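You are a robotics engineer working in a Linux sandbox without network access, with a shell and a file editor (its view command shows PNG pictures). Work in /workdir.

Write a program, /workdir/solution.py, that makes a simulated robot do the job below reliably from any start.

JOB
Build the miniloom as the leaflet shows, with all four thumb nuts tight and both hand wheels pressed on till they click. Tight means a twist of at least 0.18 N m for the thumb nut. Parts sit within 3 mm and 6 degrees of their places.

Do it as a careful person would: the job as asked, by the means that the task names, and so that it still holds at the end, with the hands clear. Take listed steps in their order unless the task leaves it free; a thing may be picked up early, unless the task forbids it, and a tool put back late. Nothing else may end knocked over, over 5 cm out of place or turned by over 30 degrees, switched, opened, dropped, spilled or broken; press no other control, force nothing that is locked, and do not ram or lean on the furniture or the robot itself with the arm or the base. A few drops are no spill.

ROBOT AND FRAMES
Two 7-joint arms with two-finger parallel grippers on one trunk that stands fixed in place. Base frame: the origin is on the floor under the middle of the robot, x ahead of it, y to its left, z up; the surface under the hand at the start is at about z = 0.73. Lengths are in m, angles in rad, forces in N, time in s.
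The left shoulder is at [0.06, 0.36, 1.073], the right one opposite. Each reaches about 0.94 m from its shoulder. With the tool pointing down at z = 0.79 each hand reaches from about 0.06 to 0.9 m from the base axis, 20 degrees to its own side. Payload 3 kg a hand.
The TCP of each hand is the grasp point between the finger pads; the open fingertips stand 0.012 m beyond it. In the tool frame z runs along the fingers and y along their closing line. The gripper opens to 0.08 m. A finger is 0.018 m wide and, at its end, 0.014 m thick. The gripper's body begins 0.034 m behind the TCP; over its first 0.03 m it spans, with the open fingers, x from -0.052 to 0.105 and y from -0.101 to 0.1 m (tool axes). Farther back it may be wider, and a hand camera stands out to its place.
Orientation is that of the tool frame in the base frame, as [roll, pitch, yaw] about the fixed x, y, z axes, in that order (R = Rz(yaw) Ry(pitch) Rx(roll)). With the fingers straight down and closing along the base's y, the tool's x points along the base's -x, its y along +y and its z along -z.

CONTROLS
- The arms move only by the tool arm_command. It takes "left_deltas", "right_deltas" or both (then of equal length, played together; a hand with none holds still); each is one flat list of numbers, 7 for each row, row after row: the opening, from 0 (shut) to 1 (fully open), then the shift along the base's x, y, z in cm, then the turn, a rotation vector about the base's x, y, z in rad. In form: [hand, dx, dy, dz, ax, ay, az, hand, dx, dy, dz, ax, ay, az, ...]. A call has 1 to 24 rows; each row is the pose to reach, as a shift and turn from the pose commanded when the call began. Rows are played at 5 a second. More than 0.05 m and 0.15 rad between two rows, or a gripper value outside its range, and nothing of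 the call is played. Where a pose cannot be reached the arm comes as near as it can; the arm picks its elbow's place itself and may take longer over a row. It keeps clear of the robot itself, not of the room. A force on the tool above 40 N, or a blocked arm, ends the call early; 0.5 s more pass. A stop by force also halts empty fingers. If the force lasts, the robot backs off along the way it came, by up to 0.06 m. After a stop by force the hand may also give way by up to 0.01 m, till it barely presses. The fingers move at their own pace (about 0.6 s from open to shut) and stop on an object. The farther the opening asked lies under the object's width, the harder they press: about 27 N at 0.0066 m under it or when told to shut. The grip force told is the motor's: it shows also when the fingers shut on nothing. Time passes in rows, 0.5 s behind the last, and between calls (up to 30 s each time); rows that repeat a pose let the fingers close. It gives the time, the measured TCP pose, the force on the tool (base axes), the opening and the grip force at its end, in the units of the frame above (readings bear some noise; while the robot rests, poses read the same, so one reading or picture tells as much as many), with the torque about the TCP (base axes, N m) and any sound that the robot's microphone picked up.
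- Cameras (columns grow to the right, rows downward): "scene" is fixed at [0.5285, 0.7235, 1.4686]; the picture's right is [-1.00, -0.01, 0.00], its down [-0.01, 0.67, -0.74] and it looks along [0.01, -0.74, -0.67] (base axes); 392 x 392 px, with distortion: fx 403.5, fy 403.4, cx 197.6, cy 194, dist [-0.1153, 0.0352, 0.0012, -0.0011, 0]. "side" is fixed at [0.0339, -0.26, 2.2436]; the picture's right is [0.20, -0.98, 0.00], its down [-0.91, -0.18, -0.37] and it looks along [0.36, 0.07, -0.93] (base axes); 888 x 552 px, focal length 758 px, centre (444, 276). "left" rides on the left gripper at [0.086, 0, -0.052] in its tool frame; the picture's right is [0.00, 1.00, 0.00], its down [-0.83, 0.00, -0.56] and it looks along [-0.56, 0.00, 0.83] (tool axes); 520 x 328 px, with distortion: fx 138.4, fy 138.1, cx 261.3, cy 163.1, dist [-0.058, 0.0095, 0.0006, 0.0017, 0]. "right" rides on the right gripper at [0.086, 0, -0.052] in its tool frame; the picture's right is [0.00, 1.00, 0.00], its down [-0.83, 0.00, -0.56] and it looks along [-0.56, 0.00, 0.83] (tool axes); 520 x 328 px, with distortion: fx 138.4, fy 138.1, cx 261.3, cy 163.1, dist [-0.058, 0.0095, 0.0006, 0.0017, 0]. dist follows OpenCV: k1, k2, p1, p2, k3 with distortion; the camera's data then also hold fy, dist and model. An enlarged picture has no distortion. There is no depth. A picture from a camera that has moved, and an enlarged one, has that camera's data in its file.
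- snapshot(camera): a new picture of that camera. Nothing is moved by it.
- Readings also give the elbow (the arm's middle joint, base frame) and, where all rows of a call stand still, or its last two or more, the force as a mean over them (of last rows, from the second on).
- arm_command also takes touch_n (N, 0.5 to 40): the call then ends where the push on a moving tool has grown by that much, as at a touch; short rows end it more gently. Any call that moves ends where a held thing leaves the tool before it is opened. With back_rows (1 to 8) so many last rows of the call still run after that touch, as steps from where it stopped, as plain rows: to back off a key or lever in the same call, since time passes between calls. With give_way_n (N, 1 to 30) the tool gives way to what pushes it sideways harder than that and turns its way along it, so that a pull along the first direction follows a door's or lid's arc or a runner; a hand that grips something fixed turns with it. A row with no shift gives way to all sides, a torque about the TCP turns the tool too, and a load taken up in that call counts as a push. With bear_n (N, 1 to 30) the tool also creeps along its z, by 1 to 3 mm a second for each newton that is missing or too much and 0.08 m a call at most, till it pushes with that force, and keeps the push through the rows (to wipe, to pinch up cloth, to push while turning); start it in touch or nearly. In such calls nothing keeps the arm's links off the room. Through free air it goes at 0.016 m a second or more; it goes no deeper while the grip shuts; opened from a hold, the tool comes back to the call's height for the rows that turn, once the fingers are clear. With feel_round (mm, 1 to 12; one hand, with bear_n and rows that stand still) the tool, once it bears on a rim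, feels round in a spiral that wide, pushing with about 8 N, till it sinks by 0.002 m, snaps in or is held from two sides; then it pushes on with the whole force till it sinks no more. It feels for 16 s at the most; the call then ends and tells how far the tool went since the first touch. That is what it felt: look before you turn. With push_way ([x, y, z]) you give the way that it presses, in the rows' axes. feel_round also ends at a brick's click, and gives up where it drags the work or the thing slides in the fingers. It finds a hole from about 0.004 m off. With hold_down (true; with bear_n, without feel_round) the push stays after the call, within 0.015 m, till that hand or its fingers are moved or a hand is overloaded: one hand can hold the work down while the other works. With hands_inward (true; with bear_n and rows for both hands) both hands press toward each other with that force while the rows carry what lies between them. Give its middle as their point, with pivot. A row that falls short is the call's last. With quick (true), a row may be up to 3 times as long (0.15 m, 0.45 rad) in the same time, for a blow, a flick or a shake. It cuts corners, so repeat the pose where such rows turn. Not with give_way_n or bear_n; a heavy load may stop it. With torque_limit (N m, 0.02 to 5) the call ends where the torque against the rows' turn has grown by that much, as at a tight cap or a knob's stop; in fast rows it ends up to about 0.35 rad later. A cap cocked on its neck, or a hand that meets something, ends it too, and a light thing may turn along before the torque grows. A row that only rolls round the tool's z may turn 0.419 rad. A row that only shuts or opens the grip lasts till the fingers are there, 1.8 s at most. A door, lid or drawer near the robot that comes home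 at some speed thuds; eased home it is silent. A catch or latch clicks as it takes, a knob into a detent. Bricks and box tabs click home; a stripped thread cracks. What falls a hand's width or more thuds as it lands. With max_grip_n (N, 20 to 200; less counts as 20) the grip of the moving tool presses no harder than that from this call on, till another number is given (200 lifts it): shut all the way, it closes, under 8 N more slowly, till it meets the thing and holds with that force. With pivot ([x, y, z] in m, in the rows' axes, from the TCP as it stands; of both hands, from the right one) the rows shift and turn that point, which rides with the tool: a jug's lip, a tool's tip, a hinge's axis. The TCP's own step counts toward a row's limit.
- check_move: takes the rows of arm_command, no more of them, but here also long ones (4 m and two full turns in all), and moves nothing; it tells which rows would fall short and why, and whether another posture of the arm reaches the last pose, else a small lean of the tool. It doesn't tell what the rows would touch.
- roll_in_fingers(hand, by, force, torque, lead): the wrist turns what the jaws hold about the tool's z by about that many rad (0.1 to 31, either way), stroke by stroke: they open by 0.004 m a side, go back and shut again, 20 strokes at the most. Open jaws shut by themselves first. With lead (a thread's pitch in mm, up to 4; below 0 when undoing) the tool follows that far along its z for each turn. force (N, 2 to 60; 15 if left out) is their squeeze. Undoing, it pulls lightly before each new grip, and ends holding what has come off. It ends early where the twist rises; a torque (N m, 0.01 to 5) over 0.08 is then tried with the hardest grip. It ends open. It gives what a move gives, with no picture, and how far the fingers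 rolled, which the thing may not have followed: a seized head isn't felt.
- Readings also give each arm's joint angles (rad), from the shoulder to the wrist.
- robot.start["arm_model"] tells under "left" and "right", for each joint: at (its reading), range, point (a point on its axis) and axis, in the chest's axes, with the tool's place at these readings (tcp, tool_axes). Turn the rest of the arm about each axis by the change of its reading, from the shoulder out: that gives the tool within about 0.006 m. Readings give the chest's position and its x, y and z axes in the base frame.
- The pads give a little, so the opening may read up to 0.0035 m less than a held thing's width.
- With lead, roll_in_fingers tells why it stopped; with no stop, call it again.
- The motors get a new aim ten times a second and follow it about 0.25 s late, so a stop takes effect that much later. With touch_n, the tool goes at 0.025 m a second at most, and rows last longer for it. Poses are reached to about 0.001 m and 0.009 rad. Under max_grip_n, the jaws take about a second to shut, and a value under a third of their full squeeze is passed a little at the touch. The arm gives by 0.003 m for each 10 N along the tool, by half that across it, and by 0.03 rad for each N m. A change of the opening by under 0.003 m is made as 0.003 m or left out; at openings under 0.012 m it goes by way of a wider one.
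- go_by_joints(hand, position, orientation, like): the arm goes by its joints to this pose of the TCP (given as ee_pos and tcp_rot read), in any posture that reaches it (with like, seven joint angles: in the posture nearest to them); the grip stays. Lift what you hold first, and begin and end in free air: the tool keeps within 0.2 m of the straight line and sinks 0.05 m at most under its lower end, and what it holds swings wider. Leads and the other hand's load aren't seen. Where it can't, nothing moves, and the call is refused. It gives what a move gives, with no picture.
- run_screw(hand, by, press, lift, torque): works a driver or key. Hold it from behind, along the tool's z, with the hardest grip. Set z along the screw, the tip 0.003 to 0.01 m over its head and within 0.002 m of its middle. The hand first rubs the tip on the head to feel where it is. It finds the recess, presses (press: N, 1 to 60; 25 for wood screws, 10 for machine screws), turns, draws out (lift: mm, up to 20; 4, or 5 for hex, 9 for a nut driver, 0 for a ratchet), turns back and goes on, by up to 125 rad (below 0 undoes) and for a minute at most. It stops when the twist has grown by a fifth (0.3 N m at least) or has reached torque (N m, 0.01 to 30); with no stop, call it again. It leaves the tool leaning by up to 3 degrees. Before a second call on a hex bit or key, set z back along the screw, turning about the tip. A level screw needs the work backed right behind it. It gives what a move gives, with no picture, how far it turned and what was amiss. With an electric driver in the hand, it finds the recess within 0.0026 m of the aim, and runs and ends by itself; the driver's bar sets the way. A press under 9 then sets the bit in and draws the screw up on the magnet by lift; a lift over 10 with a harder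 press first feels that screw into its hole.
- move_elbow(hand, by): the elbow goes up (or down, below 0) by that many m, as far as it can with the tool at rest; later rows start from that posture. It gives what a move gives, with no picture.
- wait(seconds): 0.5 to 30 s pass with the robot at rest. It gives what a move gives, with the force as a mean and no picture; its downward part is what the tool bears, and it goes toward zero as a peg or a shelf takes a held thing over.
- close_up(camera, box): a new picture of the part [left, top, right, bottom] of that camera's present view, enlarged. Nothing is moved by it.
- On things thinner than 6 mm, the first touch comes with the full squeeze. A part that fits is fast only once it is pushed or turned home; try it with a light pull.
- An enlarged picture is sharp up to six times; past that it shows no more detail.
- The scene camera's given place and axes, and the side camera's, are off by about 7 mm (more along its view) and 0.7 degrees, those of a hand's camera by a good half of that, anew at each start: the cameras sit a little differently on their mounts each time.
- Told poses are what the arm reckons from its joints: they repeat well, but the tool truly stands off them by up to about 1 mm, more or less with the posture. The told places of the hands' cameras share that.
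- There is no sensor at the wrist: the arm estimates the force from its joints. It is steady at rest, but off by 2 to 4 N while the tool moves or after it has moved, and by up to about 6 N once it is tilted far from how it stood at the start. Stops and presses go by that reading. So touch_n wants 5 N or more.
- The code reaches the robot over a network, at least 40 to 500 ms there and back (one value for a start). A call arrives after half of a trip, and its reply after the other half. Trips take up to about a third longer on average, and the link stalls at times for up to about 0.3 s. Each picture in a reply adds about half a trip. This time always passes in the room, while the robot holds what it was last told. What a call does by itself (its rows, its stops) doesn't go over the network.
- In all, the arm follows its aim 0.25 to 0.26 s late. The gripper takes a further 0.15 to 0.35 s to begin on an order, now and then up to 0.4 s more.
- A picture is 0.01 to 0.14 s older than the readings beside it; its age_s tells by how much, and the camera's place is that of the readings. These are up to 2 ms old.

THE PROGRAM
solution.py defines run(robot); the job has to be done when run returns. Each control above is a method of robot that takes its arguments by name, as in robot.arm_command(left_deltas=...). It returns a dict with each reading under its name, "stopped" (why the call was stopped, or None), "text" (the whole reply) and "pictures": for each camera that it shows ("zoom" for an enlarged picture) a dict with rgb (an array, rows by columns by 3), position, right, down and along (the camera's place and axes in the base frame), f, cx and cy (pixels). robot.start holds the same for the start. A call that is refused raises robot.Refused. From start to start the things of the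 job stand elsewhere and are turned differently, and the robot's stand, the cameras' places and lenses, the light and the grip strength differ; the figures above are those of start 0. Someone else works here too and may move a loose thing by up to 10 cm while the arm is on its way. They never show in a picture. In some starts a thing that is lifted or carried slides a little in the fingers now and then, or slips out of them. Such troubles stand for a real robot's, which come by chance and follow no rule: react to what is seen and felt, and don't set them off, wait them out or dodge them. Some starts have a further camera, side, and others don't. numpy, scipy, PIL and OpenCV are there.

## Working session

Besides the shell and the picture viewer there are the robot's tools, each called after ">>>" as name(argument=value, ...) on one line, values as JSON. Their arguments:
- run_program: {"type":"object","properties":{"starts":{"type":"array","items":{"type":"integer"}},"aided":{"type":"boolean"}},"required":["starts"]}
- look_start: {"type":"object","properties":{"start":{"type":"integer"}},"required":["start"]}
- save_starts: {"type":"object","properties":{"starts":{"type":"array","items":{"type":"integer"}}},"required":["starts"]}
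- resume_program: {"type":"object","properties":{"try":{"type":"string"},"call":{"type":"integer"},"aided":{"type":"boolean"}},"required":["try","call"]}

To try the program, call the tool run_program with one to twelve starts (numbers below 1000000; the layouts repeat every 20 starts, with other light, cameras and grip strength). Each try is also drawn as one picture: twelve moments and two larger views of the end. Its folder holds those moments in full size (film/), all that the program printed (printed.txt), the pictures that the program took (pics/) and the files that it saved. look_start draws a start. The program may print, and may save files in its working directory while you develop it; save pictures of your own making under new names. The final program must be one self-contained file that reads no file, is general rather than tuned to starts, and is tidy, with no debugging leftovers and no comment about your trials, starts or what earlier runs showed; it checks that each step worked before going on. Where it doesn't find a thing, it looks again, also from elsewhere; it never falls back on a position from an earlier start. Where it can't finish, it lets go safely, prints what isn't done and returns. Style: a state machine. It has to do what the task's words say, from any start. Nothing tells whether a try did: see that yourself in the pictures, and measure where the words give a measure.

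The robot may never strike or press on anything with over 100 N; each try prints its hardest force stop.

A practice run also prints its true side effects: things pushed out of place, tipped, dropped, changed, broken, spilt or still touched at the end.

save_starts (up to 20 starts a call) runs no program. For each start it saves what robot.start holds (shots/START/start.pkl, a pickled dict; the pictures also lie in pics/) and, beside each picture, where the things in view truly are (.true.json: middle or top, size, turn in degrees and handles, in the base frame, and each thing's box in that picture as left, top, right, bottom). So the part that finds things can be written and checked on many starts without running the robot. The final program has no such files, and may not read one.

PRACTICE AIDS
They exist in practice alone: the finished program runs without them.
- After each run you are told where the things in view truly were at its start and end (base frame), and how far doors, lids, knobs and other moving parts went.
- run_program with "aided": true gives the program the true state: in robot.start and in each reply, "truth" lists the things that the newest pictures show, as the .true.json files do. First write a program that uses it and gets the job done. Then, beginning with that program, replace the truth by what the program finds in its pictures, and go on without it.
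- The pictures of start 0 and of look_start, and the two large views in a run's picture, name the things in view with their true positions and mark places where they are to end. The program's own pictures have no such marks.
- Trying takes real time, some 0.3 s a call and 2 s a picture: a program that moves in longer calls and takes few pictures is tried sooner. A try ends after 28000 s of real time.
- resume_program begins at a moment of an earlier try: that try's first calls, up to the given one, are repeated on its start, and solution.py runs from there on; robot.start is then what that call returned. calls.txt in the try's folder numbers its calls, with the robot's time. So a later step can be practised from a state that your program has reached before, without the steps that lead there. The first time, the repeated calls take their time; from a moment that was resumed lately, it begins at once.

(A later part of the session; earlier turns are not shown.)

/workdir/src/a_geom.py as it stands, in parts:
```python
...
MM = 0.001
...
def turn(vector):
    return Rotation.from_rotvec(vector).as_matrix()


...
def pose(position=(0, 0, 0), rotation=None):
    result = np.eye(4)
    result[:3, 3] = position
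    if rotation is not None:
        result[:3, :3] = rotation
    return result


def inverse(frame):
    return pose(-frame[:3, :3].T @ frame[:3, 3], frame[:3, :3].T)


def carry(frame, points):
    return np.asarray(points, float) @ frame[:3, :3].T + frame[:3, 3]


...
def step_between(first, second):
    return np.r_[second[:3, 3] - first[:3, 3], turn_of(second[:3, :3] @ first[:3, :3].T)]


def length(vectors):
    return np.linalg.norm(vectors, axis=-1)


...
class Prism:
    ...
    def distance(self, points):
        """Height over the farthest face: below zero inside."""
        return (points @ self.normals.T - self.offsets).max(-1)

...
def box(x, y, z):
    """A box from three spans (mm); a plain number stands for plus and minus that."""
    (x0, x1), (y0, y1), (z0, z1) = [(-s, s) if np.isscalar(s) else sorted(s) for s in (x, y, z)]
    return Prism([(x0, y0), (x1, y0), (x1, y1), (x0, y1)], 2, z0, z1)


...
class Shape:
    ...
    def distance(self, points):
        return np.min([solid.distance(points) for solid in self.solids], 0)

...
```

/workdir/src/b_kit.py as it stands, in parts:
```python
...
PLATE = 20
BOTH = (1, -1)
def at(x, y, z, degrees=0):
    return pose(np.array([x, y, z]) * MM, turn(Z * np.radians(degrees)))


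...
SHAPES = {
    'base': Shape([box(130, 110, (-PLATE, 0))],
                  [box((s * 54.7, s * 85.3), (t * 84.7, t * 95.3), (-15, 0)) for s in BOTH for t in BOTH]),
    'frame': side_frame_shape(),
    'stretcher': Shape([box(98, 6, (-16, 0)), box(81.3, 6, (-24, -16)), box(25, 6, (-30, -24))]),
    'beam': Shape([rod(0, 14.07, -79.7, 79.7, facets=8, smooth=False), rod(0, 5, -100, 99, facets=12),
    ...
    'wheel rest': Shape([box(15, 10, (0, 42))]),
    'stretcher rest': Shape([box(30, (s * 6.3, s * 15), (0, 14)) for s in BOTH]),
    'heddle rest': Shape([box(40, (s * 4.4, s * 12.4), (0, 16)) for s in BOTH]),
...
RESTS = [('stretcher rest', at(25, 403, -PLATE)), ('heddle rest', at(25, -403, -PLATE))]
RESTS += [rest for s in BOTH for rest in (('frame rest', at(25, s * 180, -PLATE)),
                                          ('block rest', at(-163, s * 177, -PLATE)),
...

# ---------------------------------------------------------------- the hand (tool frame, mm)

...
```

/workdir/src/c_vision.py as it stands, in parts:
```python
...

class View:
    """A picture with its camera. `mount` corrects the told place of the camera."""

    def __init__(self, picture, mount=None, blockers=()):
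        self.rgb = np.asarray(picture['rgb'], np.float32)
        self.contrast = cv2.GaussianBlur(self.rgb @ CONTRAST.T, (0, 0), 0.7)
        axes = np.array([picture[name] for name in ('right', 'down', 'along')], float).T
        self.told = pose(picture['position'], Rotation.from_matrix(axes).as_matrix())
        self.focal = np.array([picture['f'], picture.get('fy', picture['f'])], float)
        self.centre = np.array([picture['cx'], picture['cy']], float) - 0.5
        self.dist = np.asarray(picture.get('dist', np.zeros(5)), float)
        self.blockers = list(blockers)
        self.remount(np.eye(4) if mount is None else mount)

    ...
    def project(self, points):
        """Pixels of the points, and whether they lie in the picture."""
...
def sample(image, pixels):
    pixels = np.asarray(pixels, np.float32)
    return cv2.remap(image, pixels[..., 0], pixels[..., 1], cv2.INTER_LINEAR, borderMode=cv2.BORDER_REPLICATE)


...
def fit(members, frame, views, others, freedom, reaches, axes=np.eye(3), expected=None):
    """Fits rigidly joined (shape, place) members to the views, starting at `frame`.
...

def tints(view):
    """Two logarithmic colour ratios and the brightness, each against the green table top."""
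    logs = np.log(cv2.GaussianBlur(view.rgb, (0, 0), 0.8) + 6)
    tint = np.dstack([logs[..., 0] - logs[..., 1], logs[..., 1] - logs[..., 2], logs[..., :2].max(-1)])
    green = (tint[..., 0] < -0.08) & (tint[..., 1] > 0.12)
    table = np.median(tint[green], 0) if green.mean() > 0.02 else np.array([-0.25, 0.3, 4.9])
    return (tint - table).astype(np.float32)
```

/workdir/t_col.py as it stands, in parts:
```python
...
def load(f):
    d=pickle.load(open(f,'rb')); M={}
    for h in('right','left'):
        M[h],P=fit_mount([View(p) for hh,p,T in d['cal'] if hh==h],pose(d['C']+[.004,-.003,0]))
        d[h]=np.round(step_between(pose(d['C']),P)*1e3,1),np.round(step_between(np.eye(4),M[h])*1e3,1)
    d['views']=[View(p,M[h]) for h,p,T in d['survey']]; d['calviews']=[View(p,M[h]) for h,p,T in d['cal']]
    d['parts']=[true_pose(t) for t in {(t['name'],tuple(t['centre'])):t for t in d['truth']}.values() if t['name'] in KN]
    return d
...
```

View /workdir/pics/m1.png

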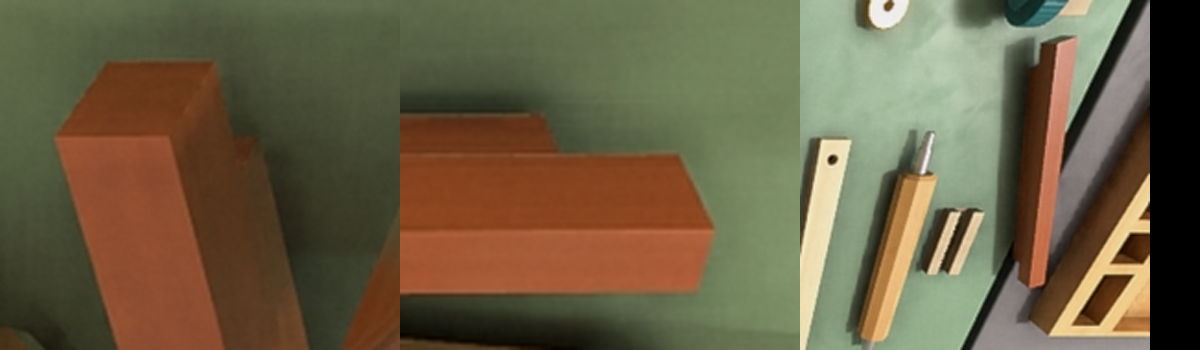

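```bash
cd /workdir; python3 - <<'E'
s=open('src/b_kit.py').read()
s=s.replace("box(81.3, 6, (-24, -16)), box(25, 6, (-30, -24))])","box(81.5, 3.2, (-30, -16))])")
s=s.replace("(s * 6.3, s * 15)","(s * 3.6, s * 15)")
a=s.index("RESTS += ["); b=s.index("# ---------------------------------------------------------------- the hand")
s=s[:a]+'''RESTS += [('frame rest', at(25, s * 180, -PLATE)) for s in BOTH]
RESTS += [('block rest', at(-155, s * 184.7, -PLATE)) for s in BOTH]
RESTS += [('wheel rest', at(-155, y, -PLATE)) for y in (395, -375)]
RESTING = [('heddle', at(25, -403, 64))] + [('frame', at(25, s * 180, -3)) for s in BOTH]
RESTING += [('wheel', at(-155, y, 11, -90)) for y in (378, -392)]

# Colours as tints() gives them: red over green, green over blue, and the spread of each.
COLOURS = {
    'base': (0.55, 0.10, 0.16, 0.20), 'frame': (0.47, 0.30, 0.13, 0.20), 'stretcher': (0.67, 0.17, 0.20, 0.20),
    'beam': (0.43, 0.23, 0.12, 0.16), 'keeper': (0.73, 0.22, 0.20, 0.20), 'rail': (0.28, 0.00, 0.10, 0.14),
    'nut': (0.45, 0.85, 0.25, 0.35), 'wheel': (-0.48, -0.15, 0.20, 0.20), 'block': (0.50, 0.14, 0.15, 0.18),
    'heddle': (0.28, -0.02, 0.10, 0.16),
}

'''+s[b:]
open('src/b_kit.py','w').write(s)
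E
cat >> src/c_vision.py <<'E'


def likeness(tint, kind):
    red, green, red_spread, green_spread = COLOURS[kind]
    return np.exp(-0.5 * (((tint[..., 0] - red) / red_spread) ** 2 + ((tint[..., 1] - green) / green_spread) ** 2))


def cover(view, bodies, grow=0):
    """The pixels that the bodies take up in the view."""
    mask = np.zeros(view.rgb.shape[:2], np.uint8)
    for shape, frame in bodies:
        for solid in shape.solids:
            corners = carry(frame, solid.corners)
            corners = corners[carry(inverse(view.camera), corners)[:, 2] > 0.01]
            if len(corners) > 2:
                cv2.fillConvexPoly(mask, cv2.convexHull(np.int32(np.round(view.project(corners)[0]))), 1)
    change = cv2.dilate if grow > 0 else cv2.erode
    return change(mask, np.ones((2 * abs(grow) + 1,) * 2, np.uint8)) > 0


def colour_match(kind, frame, views, others):
    """How well the pixels that a part would take up have its colour, from 0 to 1."""
    scores = []
    for view in views:
        own = cover(view, [(SHAPES[kind], frame)], -1)
        if own.any():
            shown = own & ~cover(view, list(others) + view.blockers)
            scores.append(likeness(view.tint[shown if shown.sum() > 0.2 * own.sum() else own], kind))
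    return float(np.concatenate(scores).mean()) if scores else 0.0


class Search:
    """Looks for parts of a given kind in a set of views, round a place on the table."""

    CELL = 2 * MM

    def __init__(self, views, low, high):
        self.views = views
        self.xs, self.ys = (np.arange(a, b, self.CELL) for a, b in zip(low, high))

    def occupancy(self, kind, height, known):
        """For each cell at that height: the share of views that show the kind's colour there."""
        points = np.dstack([*np.meshgrid(self.xs, self.ys, indexing='ij'), np.full((len(self.xs), len(self.ys)), height)])
        total, count = 0.05, 0.25
        for view in self.views:
            pixels, inside = view.project(points)
            free = ~cover(view, list(known) + view.blockers, 1)
            layers = sample(np.dstack([likeness(view.tint, kind) * free, free]).astype(np.float32), pixels)
            total, count = total + layers[..., 0] * inside, count + layers[..., 1] * inside
        return (total / count).astype(np.float32)

    def candidates(self, kind, lie, floor, known, count):
        """The likeliest poses, with scores, of a part that rests on the floor the way `lie` turns it."""
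        shape = SHAPES[kind]
        corners = shape.corners @ lie.T
        bottom, top = corners[:, 2].min(), corners[:, 2].max()
        radius = length(corners[:, :2]).max()
        half = int(radius / self.CELL) + 6
        flat = np.dstack(np.meshgrid(*[np.arange(-half, half + 1) * self.CELL] * 2, indexing='ij'))

        def section(level):
            return shape.distance(np.dstack([flat, np.full(flat.shape[:2], level)]) @ lie) < 0

        levels = bottom + (top - bottom) * np.linspace(0.9, 0.1, 9)
        areas = np.array([section(level).sum() for level in levels])
        level = levels[np.argmax(areas > 0.8 * areas.max())]
        inside = section(level)
        gap = ndimage.distance_transform_edt(~inside)
        ring = (gap > 1) & (gap <= 4)
        template = (inside / inside.sum() - ring / ring.sum()).astype(np.float32)
        occupied = self.occupancy(kind, floor + level - bottom, known)
        yaws = np.linspace(0, 180, int(np.clip(radius / (2.2 * MM), 8, 60)), endpoint=False)
        scores = np.array([cv2.filter2D(occupied, -1, cv2.warpAffine(
            template, cv2.getRotationMatrix2D((half, half), yaw, 1), template.shape)) for yaw in yaws])
        best, found = scores.max(0), []
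        for _ in range(count):
            i, j = np.unravel_index(np.argmax(best), best.shape)
            if best[i, j] < 0.15:
                break
            rotation = turn(Z * np.radians(yaws[np.argmax(scores[:, i, j])])) @ lie
            found.append((float(best[i, j]), pose((self.xs[i], self.ys[j], floor - bottom), rotation)))
            cells = np.dstack([*np.meshgrid(self.xs, self.ys, indexing='ij'), np.full(best.shape, floor + level - bottom)])
            best[shape.distance(carry(inverse(found[-1][1]), cells)) < 8 * MM] = 0
        return found
E
python3 - <<'E'
s=open('/workdir/src/c_vision.py').read()
a=s.index("def tints(view)"); b=s.index("def likeness")
t=s[a:b].replace("tints(view)","tints(rgb)").replace("view.rgb","rgb"); s=s[:a]+s[b:]
s=s.replace("class View:",t+"class View:").replace("        axes = np.array([picture","        self.tint = tints(self.rgb)\n        axes = np.array([picture")
open('/workdir/src/c_vision.py','w').write(s)
E
cat > t_det.py <<'E'
from t_col import *
import time
for f in sorted(glob.glob('runs/*/survey.pkl')):
    d=load(f); C=pose(d['C']); known=[(SHAPES[k],C@T) for k,T in RESTS+RESTING]+[(SHAPES['base'],C)]
    v=View(d['first']); print(f,[(round(s,2),np.round(step_between(C,T)[[0,1,5]]*1e3)) for s,T in Search([v],(.25,-.45),(.9,.4)).candidates('base',np.eye(3),.73,[],3)])
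    S=Search(d['views'],d['C'][:2]+(-.25,-.8),d['C'][:2]+(.36,.53)); t=time.time()
    for k,n in (('beam',2),('stretcher',1),('keeper',2),('rail',2),('block',2),('nut',4)):
        o=[]
        for s,T in S.candidates(k,np.eye(3),.73,known,n+2):
            Fs=[fit([(SHAPES[k],np.eye(4))],T@at(0,0,0,a),d['views'],known,(8,8,.1,.01,.01,8),(6,4,3,2,2)) for a in ((0,180) if k=='beam' else (0,))]
            F=max(Fs,key=lambda F:F.quality+F.weakest)
            e=min(length(F.frame[:3,3]-Tt[:3,3]) for kk,Tt in d['parts'] if kk==k)
            o.append((s+F.quality,F.frame,f"[{s:.2f} {F.quality:.2f}/{F.weakest:.2f} c{colour_match(k,F.frame,d['views'],known):.2f} e{e*1e3:.0f}"+(f" alt{min(x.quality+x.weakest for x in Fs)-F.quality-F.weakest:.2f}]" if k=='beam' else ']')))
        o.sort(key=lambda x:-x[0]); known+=[(SHAPES[k],x[1]) for x in o[:n]]; print(' ',k,*[x[2] for x in o])
    print(time.time()-t)
E
python3 t_det.py
```

```text
runs/007_start11/survey.pkl [(0.69, array([-1., -1.,  0.])), (0.22, array([ -1., 133.,   0.])), (0.21, array([  -1., -127.,    0.]))]
  beam [0.54 0.76/0.60 c0.77 e1 alt-0.06] [0.56 0.69/0.56 c0.66 e1 alt-0.04] [0.19 0.35/0.24 c0.31 e328 alt-0.01] [0.20 0.28/0.14 c0.22 e205 alt-0.01]
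  stretcher [0.49 0.81/0.72 c0.59 e1] [0.42 0.37/0.21 c0.45 e74] [0.28 0.39/0.09 c0.39 e95]
  keeper [0.61 0.80/0.79 c0.66 e1] [0.64 0.72/0.64 c0.71 e1] [0.34 0.47/0.21 c0.30 e286] [0.33 0.35/0.25 c0.51 e134]
  rail [0.55 0.75/0.68 c0.90 e1] [0.57 0.59/0.56 c0.73 e1] [0.22 0.48/0.17 c0.39 e252] [0.23 0.29/0.07 c0.52 e110]
  block [0.42 0.60/0.56 c0.66 e2] [0.48 0.42/0.38 c0.33 e72] [0.39 0.35/0.27 c0.51 e394] [0.38 0.29/0.14 c0.34 e97]
  nut [0.71 0.74/0.70 c0.83 e516] [0.65 0.66/0.58 c0.73 e1] [0.50 0.66/0.54 c0.57 e1] [0.38 0.64/0.56 c0.46 e1]
6.060918092727661
runs/007_start18/survey.pkl [(0.63, array([3., 3., 0.])), (0.22, array([   7., -247., 2985.])), (0.22, array([  31.,  123., 1571.]))]
  beam [0.58 0.69/0.51 c0.81 e1 alt-0.05] [0.50 0.72/0.58 c0.64 e1 alt-0.12] [0.32 0.40/0.19 c0.59 e164 alt-0.00] [0.19 0.31/0.25 c0.34 e241 alt-0.00]
  stretcher [0.44 0.66/0.64 c0.58 e3] [0.43 0.62/0.20 c0.46 e131] [0.34 0.59/0.13 c0.46 e67]
  keeper [0.61 0.82/0.76 c0.66 e1] [0.60 0.72/0.70 c0.77 e1] [0.32 0.48/0.24 c0.40 e286] [0.32 0.39/0.20 c0.48 e134]
  rail [0.62 0.70/0.68 c0.87 e1] [0.33 0.72/0.69 c0.42 e2] [0.26 0.45/0.17 c0.46 e336] [0.28 0.25/0.15 c0.45 e194]
  block [0.43 0.92/0.88 c0.75 e1] [0.47 0.83/0.73 c0.68 e1] [0.42 0.17/0.15 c0.31 e518] [0.36 0.13/0.08 c0.30 e531]
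  nut [0.73 0.69/0.65 c0.72 e0] [0.49 0.74/0.65 c0.56 e1] [0.51 0.62/0.56 c0.57 e253] [0.38 0.68/0.63 c0.43 e2]
5.726610422134399
runs/007_start3/survey.pkl [(0.54, array([ 1., -3.,  0.])), (0.18, array([-155.,   -1.,    0.])), (0.17, array([  19., -129.,    0.]))]
  beam [0.67 0.70/0.65 c0.82 e1 alt-0.08] [0.50 0.58/0.55 c0.63 e2 alt-0.04] [0.26 0.27/0.10 c0.29 e265 alt-0.01] [0.20 0.25/0.20 c0.34 e186 alt-0.03]
  stretcher [0.40 0.58/0.49 c0.64 e3] [0.35 0.59/0.21 c0.32 e144] [0.27 0.62/0.13 c0.32 e109]
  keeper [0.64 0.83/0.80 c0.74 e1] [0.61 0.74/0.71 c0.64 e2] [0.31 0.39/0.23 c0.51 e135] [0.30 0.36/0.32 c0.33 e136]
  rail [0.59 0.73/0.71 c0.89 e1] [0.47 0.68/0.65 c0.68 e1] [0.39 0.73/0.10 c0.55 e278] [0.41 0.70/0.05 c0.57 e246]
  block [0.42 0.96/0.93 c0.65 e1] [0.40 0.43/0.38 c0.27 e501] [0.39 0.36/0.17 c0.50 e21] [0.37 0.32/0.30 c0.54 e408]
  nut [0.73 0.77/0.68 c0.85 e190] [0.64 0.68/0.66 c0.72 e1] [0.52 0.72/0.66 c0.58 e1] [0.36 0.65/0.61 c0.42 e1]
5.358156204223633
runs/007_start7/survey.pkl [(0.58, array([ 5., -9.,  0.])), (0.21, array([  13., -137.,   52.])), (0.2, array([ 87., 435.,   0.]))]
  beam [0.65 0.74/0.58 c0.81 e0 alt-0.03] [0.46 0.58/0.42 c0.60 e1 alt-0.05] [0.22 0.35/0.33 c0.33 e296 alt-0.12] [0.25 0.26/0.14 c0.26 e216 alt-0.07]
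  stretcher [0.45 0.78/0.59 c0.65 e1] [0.36 0.62/0.24 c0.39 e159] [0.29 0.61/0.08 c0.38 e89]
  keeper [0.63 0.87/0.85 c0.63 e1] [0.66 0.81/0.75 c0.75 e1] [0.31 0.39/0.26 c0.34 e136] [0.30 0.34/0.24 c0.45 e135]
  rail [0.61 0.74/0.71 c0.94 e0] [0.52 0.58/0.07 c0.71 e366] [0.52 0.56/0.07 c0.75 e270] [0.52 0.51/0.04 c0.76 e243]
  block [0.37 0.82/0.81 c0.59 e1] [0.39 0.78/0.72 c0.50 e1] [0.42 0.28/0.25 c0.50 e330] [0.38 0.18/0.15 c0.32 e175]
  nut [0.67 0.66/0.63 c0.77 e1] [0.57 0.69/0.57 c0.62 e1] [0.52 0.73/0.69 c0.57 e1] [0.52 0.68/0.61 c0.56 e96]
5.302349328994751
```

```bash
cd /workdir && ls -la && cat build.sh && wc -l src/*
```

```text
total 112
drwxr-xr-x  8 agent agent  4096 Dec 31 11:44 .
drwxr-xr-x 22 root  root   4096 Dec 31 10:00 ..
drwxr-xr-x  2 agent agent  4096 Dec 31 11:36 __pycache__
-rwxr-xr-x  1 agent agent    92 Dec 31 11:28 build.sh
-rw-r--r--  1 agent agent  1485 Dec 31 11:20 dev.py
-rw-r--r--  1 agent agent  1625 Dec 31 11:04 lay.py
-rw-r--r--  1 agent agent  1704 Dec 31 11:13 lib0.py
-rw-r--r--  1 agent agent  4001 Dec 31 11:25 m2.py
-rw-r--r--  1 agent agent  2632 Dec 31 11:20 meas.py
-rw-r--r--  1 agent agent   735 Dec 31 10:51 mont.py
-rw-r--r--  1 agent agent   457 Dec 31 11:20 mounts0.pkl
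drwxr-xr-x  2 agent agent  4096 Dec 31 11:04 pics
drwxr-xr-x 12 agent agent  4096 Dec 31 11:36 runs
drwxr-xr-x 22 agent agent  4096 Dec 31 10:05 shots
-rw-r--r--  1 agent agent 19091 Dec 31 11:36 solution.py
drwxr-xr-x  2 agent agent  4096 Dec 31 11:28 src
drwxr-xr-x  3 agent agent  4096 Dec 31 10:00 start0
-rw-r--r--  1 agent agent  2125 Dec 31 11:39 t_col.py
-rw-r--r--  1 agent agent  1265 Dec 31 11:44 t_det.py
-rw-r--r--  1 agent agent   415 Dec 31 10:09 tr.py
-rw-r--r--  1 agent agent   768 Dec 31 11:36 x_a0.py
-rw-r--r--  1 agent agent  1887 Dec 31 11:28 x_survey.py
-rw-r--r--  1 agent agent  1783 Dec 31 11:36 x_t.py
#!/bin/bash
cd /workdir; cat src/*.py "$@" > solution.py; python3 -m py_compile solution.py
  164 src/a_geom.py
   78 src/b_kit.py
  263 src/c_vision.py
   30 src/d_arm.py
  535 total
```

```bash
cd /workdir && cat src/a_geom.py src/b_kit.py
```

```text
import itertools

import cv2
import numpy as np
from scipy import ndimage
from scipy.spatial import ConvexHull
from scipy.spatial.transform import Rotation

MM = 0.001
X, Y, Z = np.eye(3)


# ---------------------------------------------------------------- poses

def turn(vector):
    return Rotation.from_rotvec(vector).as_matrix()


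def turn_of(matrix):
    return Rotation.from_matrix(matrix).as_rotvec()


def pose(position=(0, 0, 0), rotation=None):
    result = np.eye(4)
    result[:3, 3] = position
    if rotation is not None:
        result[:3, :3] = rotation
    return result


def inverse(frame):
    return pose(-frame[:3, :3].T @ frame[:3, 3], frame[:3, :3].T)


def carry(frame, points):
    return np.asarray(points, float) @ frame[:3, :3].T + frame[:3, 3]


def shifted(frame, shift):
    return pose(frame[:3, 3] + shift, frame[:3, :3])


def nudged(frame, step):
    """The frame shifted by step[:3] and turned by step[3:] about its own origin."""
    return pose(frame[:3, 3] + step[:3], turn(step[3:]) @ frame[:3, :3])


def step_between(first, second):
    return np.r_[second[:3, 3] - first[:3, 3], turn_of(second[:3, :3] @ first[:3, :3].T)]


def length(vectors):
    return np.linalg.norm(vectors, axis=-1)


def unit(vectors):
    return vectors / np.maximum(length(vectors), 1e-12)[..., None]


def wrap(angle):
    return (angle + np.pi) % (2 * np.pi) - np.pi


# ---------------------------------------------------------------- shapes

class Prism:
    """A convex outline (mm, anticlockwise) drawn out along a coordinate axis."""

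    def __init__(self, outline, axis, low, high, smooth=False):
        outline = np.asarray(outline, float)
        self.smooth = smooth
        self.axis = np.eye(3)[axis]
        across = np.eye(3)[[(axis + 1) % 3, (axis + 2) % 3]]
        self.rings = [(outline @ across + level * self.axis) * MM for level in (low, high)]
        self.corners = np.vstack(self.rings)
        self.sides = unit(np.cross(np.roll(self.rings[0], -1, 0) - self.rings[0], self.axis))
        self.normals = np.vstack([self.sides, -self.axis, self.axis])
        self.offsets = (self.corners @ self.normals.T).max(0)

    def distance(self, points):
        """Height over the farthest face: below zero inside."""
        return (points @ self.normals.T - self.offsets).max(-1)

    def edges(self):
        """Start, end, the two faces' normals, and whether it shows only as an outline."""
        count = len(self.sides)
        for i, side in enumerate(self.sides):
            for ring, cap in zip(self.rings, (-self.axis, self.axis)):
                yield ring[i], ring[(i + 1) % count], side, cap, False
            yield self.rings[0][i], self.rings[1][i], side, self.sides[i - 1], self.smooth

    def hides(self, eye, points, grow):
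        """Whether the lines from the eye to the points pass through the prism."""
        room = self.offsets + grow - self.normals @ eye
        rate = (points - eye) @ self.normals.T
        rate[np.abs(rate) < 1e-12] = 1e-12
        at = room / rate
        enter = np.where(rate < 0, at, 0).max(1)
        leave = np.where(rate > 0, at, 1).min(1)
        return np.maximum(enter, 0) < np.minimum(leave, 1)


def box(x, y, z):
    """A box from three spans (mm); a plain number stands for plus and minus that."""
    (x0, x1), (y0, y1), (z0, z1) = [(-s, s) if np.isscalar(s) else sorted(s) for s in (x, y, z)]
    return Prism([(x0, y0), (x1, y0), (x1, y1), (x0, y1)], 2, z0, z1)


def rod(axis, radius, low, high, centre=(0, 0), facets=24, smooth=True):
    angles = (np.arange(facets) + 0.5) * 2 * np.pi / facets
    outline = np.c_[np.cos(angles), np.sin(angles)] * radius + centre
    return Prism(outline, axis, low, high, smooth)


class Shape:
    """Prisms less holes, with points sampled along the edges that a camera can see."""

    def __init__(self, solids, holes=(), spacing=2.5):
        self.solids, self.holes = list(solids), list(holes)
        self.corners = np.vstack([solid.corners for solid in self.solids])
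        rows = []
        for prism in self.solids + self.holes:
            is_hole = prism in self.holes
            for start, end, first, second, outline_only in prism.edges():
                if is_hole and abs(second @ prism.axis) < 0.5:
                    continue
                count = int(length(end - start) / (spacing * MM) + 1.137)
                for share in (np.arange(count) + 0.5) / count:
                    rows.append(np.r_[start + share * (end - start), unit(end - start),
                                      -first if is_hole else first, second, outline_only, is_hole])
        rows = np.array(rows)
        points, first, second = rows[:, :3], rows[:, 6:9], rows[:, 9:12]
        probe = 0.3 * MM
        real = self.holds(points - probe * (first + second))
        for a, b in ((1, 1), (1, -0.5), (-0.5, 1)):
            real &= ~self.holds(points + probe * (a * first + b * second))
        rows = rows[real]
        self.points, self.tangents = rows[:, :3], rows[:, 3:6]
        self.outline_only, self.on_hole = rows[:, 12] > 0, rows[:, 13] > 0
        self.first = np.where(self.on_hole[:, None], rows[:, 9:12], rows[:, 6:9])
        self.second = rows[:, 9:12]

    def holds(self, points):
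        inside = np.any([solid.distance(points) < 0 for solid in self.solids], 0)
        for hole in self.holes:
            inside &= hole.distance(points) > 0
        return inside

    def distance(self, points):
        return np.min([solid.distance(points) for solid in self.solids], 0)

    def hides(self, eye, points, grow):
        return np.any([solid.hides(eye, points, grow) for solid in self.solids], 0)

    def edges_seen_from(self, eye):
        """Indices of the edge points that face the eye, and which of them lie on the outline."""
        sight = unit(eye - self.points)
        first, second = (sight * self.first).sum(1), (sight * self.second).sum(1)
        outline = (first > 0) != (second > 0)
        crease = (np.minimum(first, second) > 0.2) & ~self.outline_only
        crease &= ((self.first * self.second).sum(1) < 0.5) | self.on_hole
        index = np.flatnonzero(outline | crease)
        index = index[~self.hides(eye, self.points[index], -0.3 * MM)]
        return index, (outline | self.on_hole)[index]


# ---------------------------------------------------------------- the kit (sizes in mm)
# A part's own x runs along it and its own z points up as it is fitted.
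# The loom's frame has its origin in the middle of the base plate's top.

TABLE_Z = 0.73
PLATE = 20
BOTH = (1, -1)


def at(x, y, z, degrees=0):
    return pose(np.array([x, y, z]) * MM, turn(Z * np.radians(degrees)))


def side_frame_shape():
    solids = [box(6.5, 8, (0, 22))]
    for s in BOTH:
        solids += [box((s * 6.5, s * 59.5), 8, (0, 65)), box((s * 59.5, s * 70.5), 8, (0, 39.7)),
                   box((s * 70.5, s * 125), 8, (0, 65)), box((s * 55, s * 85), 5, (-14, 0)),
                   rod(2, 3, 65, 100, (s * 108, 0), 12)]
    return Shape(solids)


SHAPES = {
    'base': Shape([box(130, 110, (-PLATE, 0))],
                  [box((s * 54.7, s * 85.3), (t * 84.7, t * 95.3), (-15, 0)) for s in BOTH for t in BOTH]),
    'frame': side_frame_shape(),
    'stretcher': Shape([box(98, 6, (-16, 0)), box(81.5, 3.2, (-30, -16))]),
    'beam': Shape([rod(0, 14.07, -79.7, 79.7, facets=8, smooth=False), rod(0, 5, -100, 99, facets=12),
                   rod(0, 3.2, 99, 111, facets=12)]),
    'keeper': Shape([box(125, 8, 5)], [rod(2, 3.6, -5, 5, (s * 108, 0), 16) for s in BOTH] + [box(10.4, 4.4, 5)]),
    'rail': Shape([box(105, 12, 6)], [rod(2, 3.8, -6, 6, (s * 90, 0), 16) for s in BOTH]),
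    'nut': Shape([rod(2, 12.8, -6, 6)], [rod(2, 3.4, -6, 6, facets=16)]),
    'wheel': Shape([rod(0, 21, -7, 7, facets=32), rod(0, 12.4, 7, 13)]),
    'block': Shape([box((s * 4.6, s * 18), 8, (0, 52)) for s in BOTH] + [box(4.6, 8, (0, 38)), box(10, 4, (-9, 0))]),
    'heddle': Shape([box(102, 4, (-16, 0)), box(79, 1, (-70, -16)), box(81, 4, (-82, -70))]),
    'frame rest': Shape([box(99.5, 15.3, (0, 17))], [box((s * 54.7, s * 85.3), 5.3, (2, 17)) for s in BOTH]),
    'block rest': Shape([box(18, 12.3, (0, 13))], [box(10.5, 4.5, (2, 13))]),
    'wheel rest': Shape([box(15, 10, (0, 42))]),
    'stretcher rest': Shape([box(30, (s * 3.6, s * 15), (0, 14)) for s in BOTH]),
    'heddle rest': Shape([box(40, (s * 4.4, s * 12.4), (0, 16)) for s in BOTH]),
}

# The kit's rests, and the parts that come standing in them, round the base plate.
RESTS = [('stretcher rest', at(25, 403, -PLATE)), ('heddle rest', at(25, -403, -PLATE))]
RESTS += [('frame rest', at(25, s * 180, -PLATE)) for s in BOTH]
RESTS += [('block rest', at(-155, s * 184.7, -PLATE)) for s in BOTH]
RESTS += [('wheel rest', at(-155, y, -PLATE)) for y in (395, -375)]
RESTING = [('heddle', at(25, -403, 64))] + [('frame', at(25, s * 180, -3)) for s in BOTH]
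RESTING += [('wheel', at(-155, y, 11, -90)) for y in (378, -392)]

# Colours as tints() gives them: red over green, green over blue, and the spread of each.
COLOURS = {
    'base': (0.55, 0.10, 0.16, 0.20), 'frame': (0.47, 0.30, 0.13, 0.20), 'stretcher': (0.67, 0.17, 0.20, 0.20),
    'beam': (0.43, 0.23, 0.12, 0.16), 'keeper': (0.73, 0.22, 0.20, 0.20), 'rail': (0.28, 0.00, 0.10, 0.14),
    'nut': (0.45, 0.85, 0.25, 0.35), 'wheel': (-0.48, -0.15, 0.20, 0.20), 'block': (0.50, 0.14, 0.15, 0.18),
    'heddle': (0.28, -0.02, 0.10, 0.16),
}

# ---------------------------------------------------------------- the hand (tool frame, mm)

DOWN = np.diag([-1.0, 1.0, -1.0])
FULL_OPENING = 0.08
PALM = [Prism([(-34, -20), (-34, 20), (-95, 32), (-125, 32), (-125, -32), (-95, -32)], 1, -102, 102),
        box((-53, -20), 18, (-90, -47)),
        Prism([(-49, 91), (-75, 109), (-125, 25), (-90, 25), (-60, 70)], 1, -17, 17),
        rod(2, 62, -270, -125, facets=8)]


def finger_prisms(opening, grow=0.0):
    """Both fingers at an opening (m), fattened by `grow` mm all round."""
    inner, prisms = opening / MM / 2, []
    for s in BOTH:
        outline = [(inner - grow, 12 + grow), (inner - grow, -34), (inner + 27 + grow, -34),
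                   (inner + 27 + grow, -24), (inner + 14 + grow, 12 + grow)]
        prisms.append(Prism([(s * y, z) for y, z in outline[::s]], 0, -9.5 - grow, 9.5 + grow))
    return prisms
```

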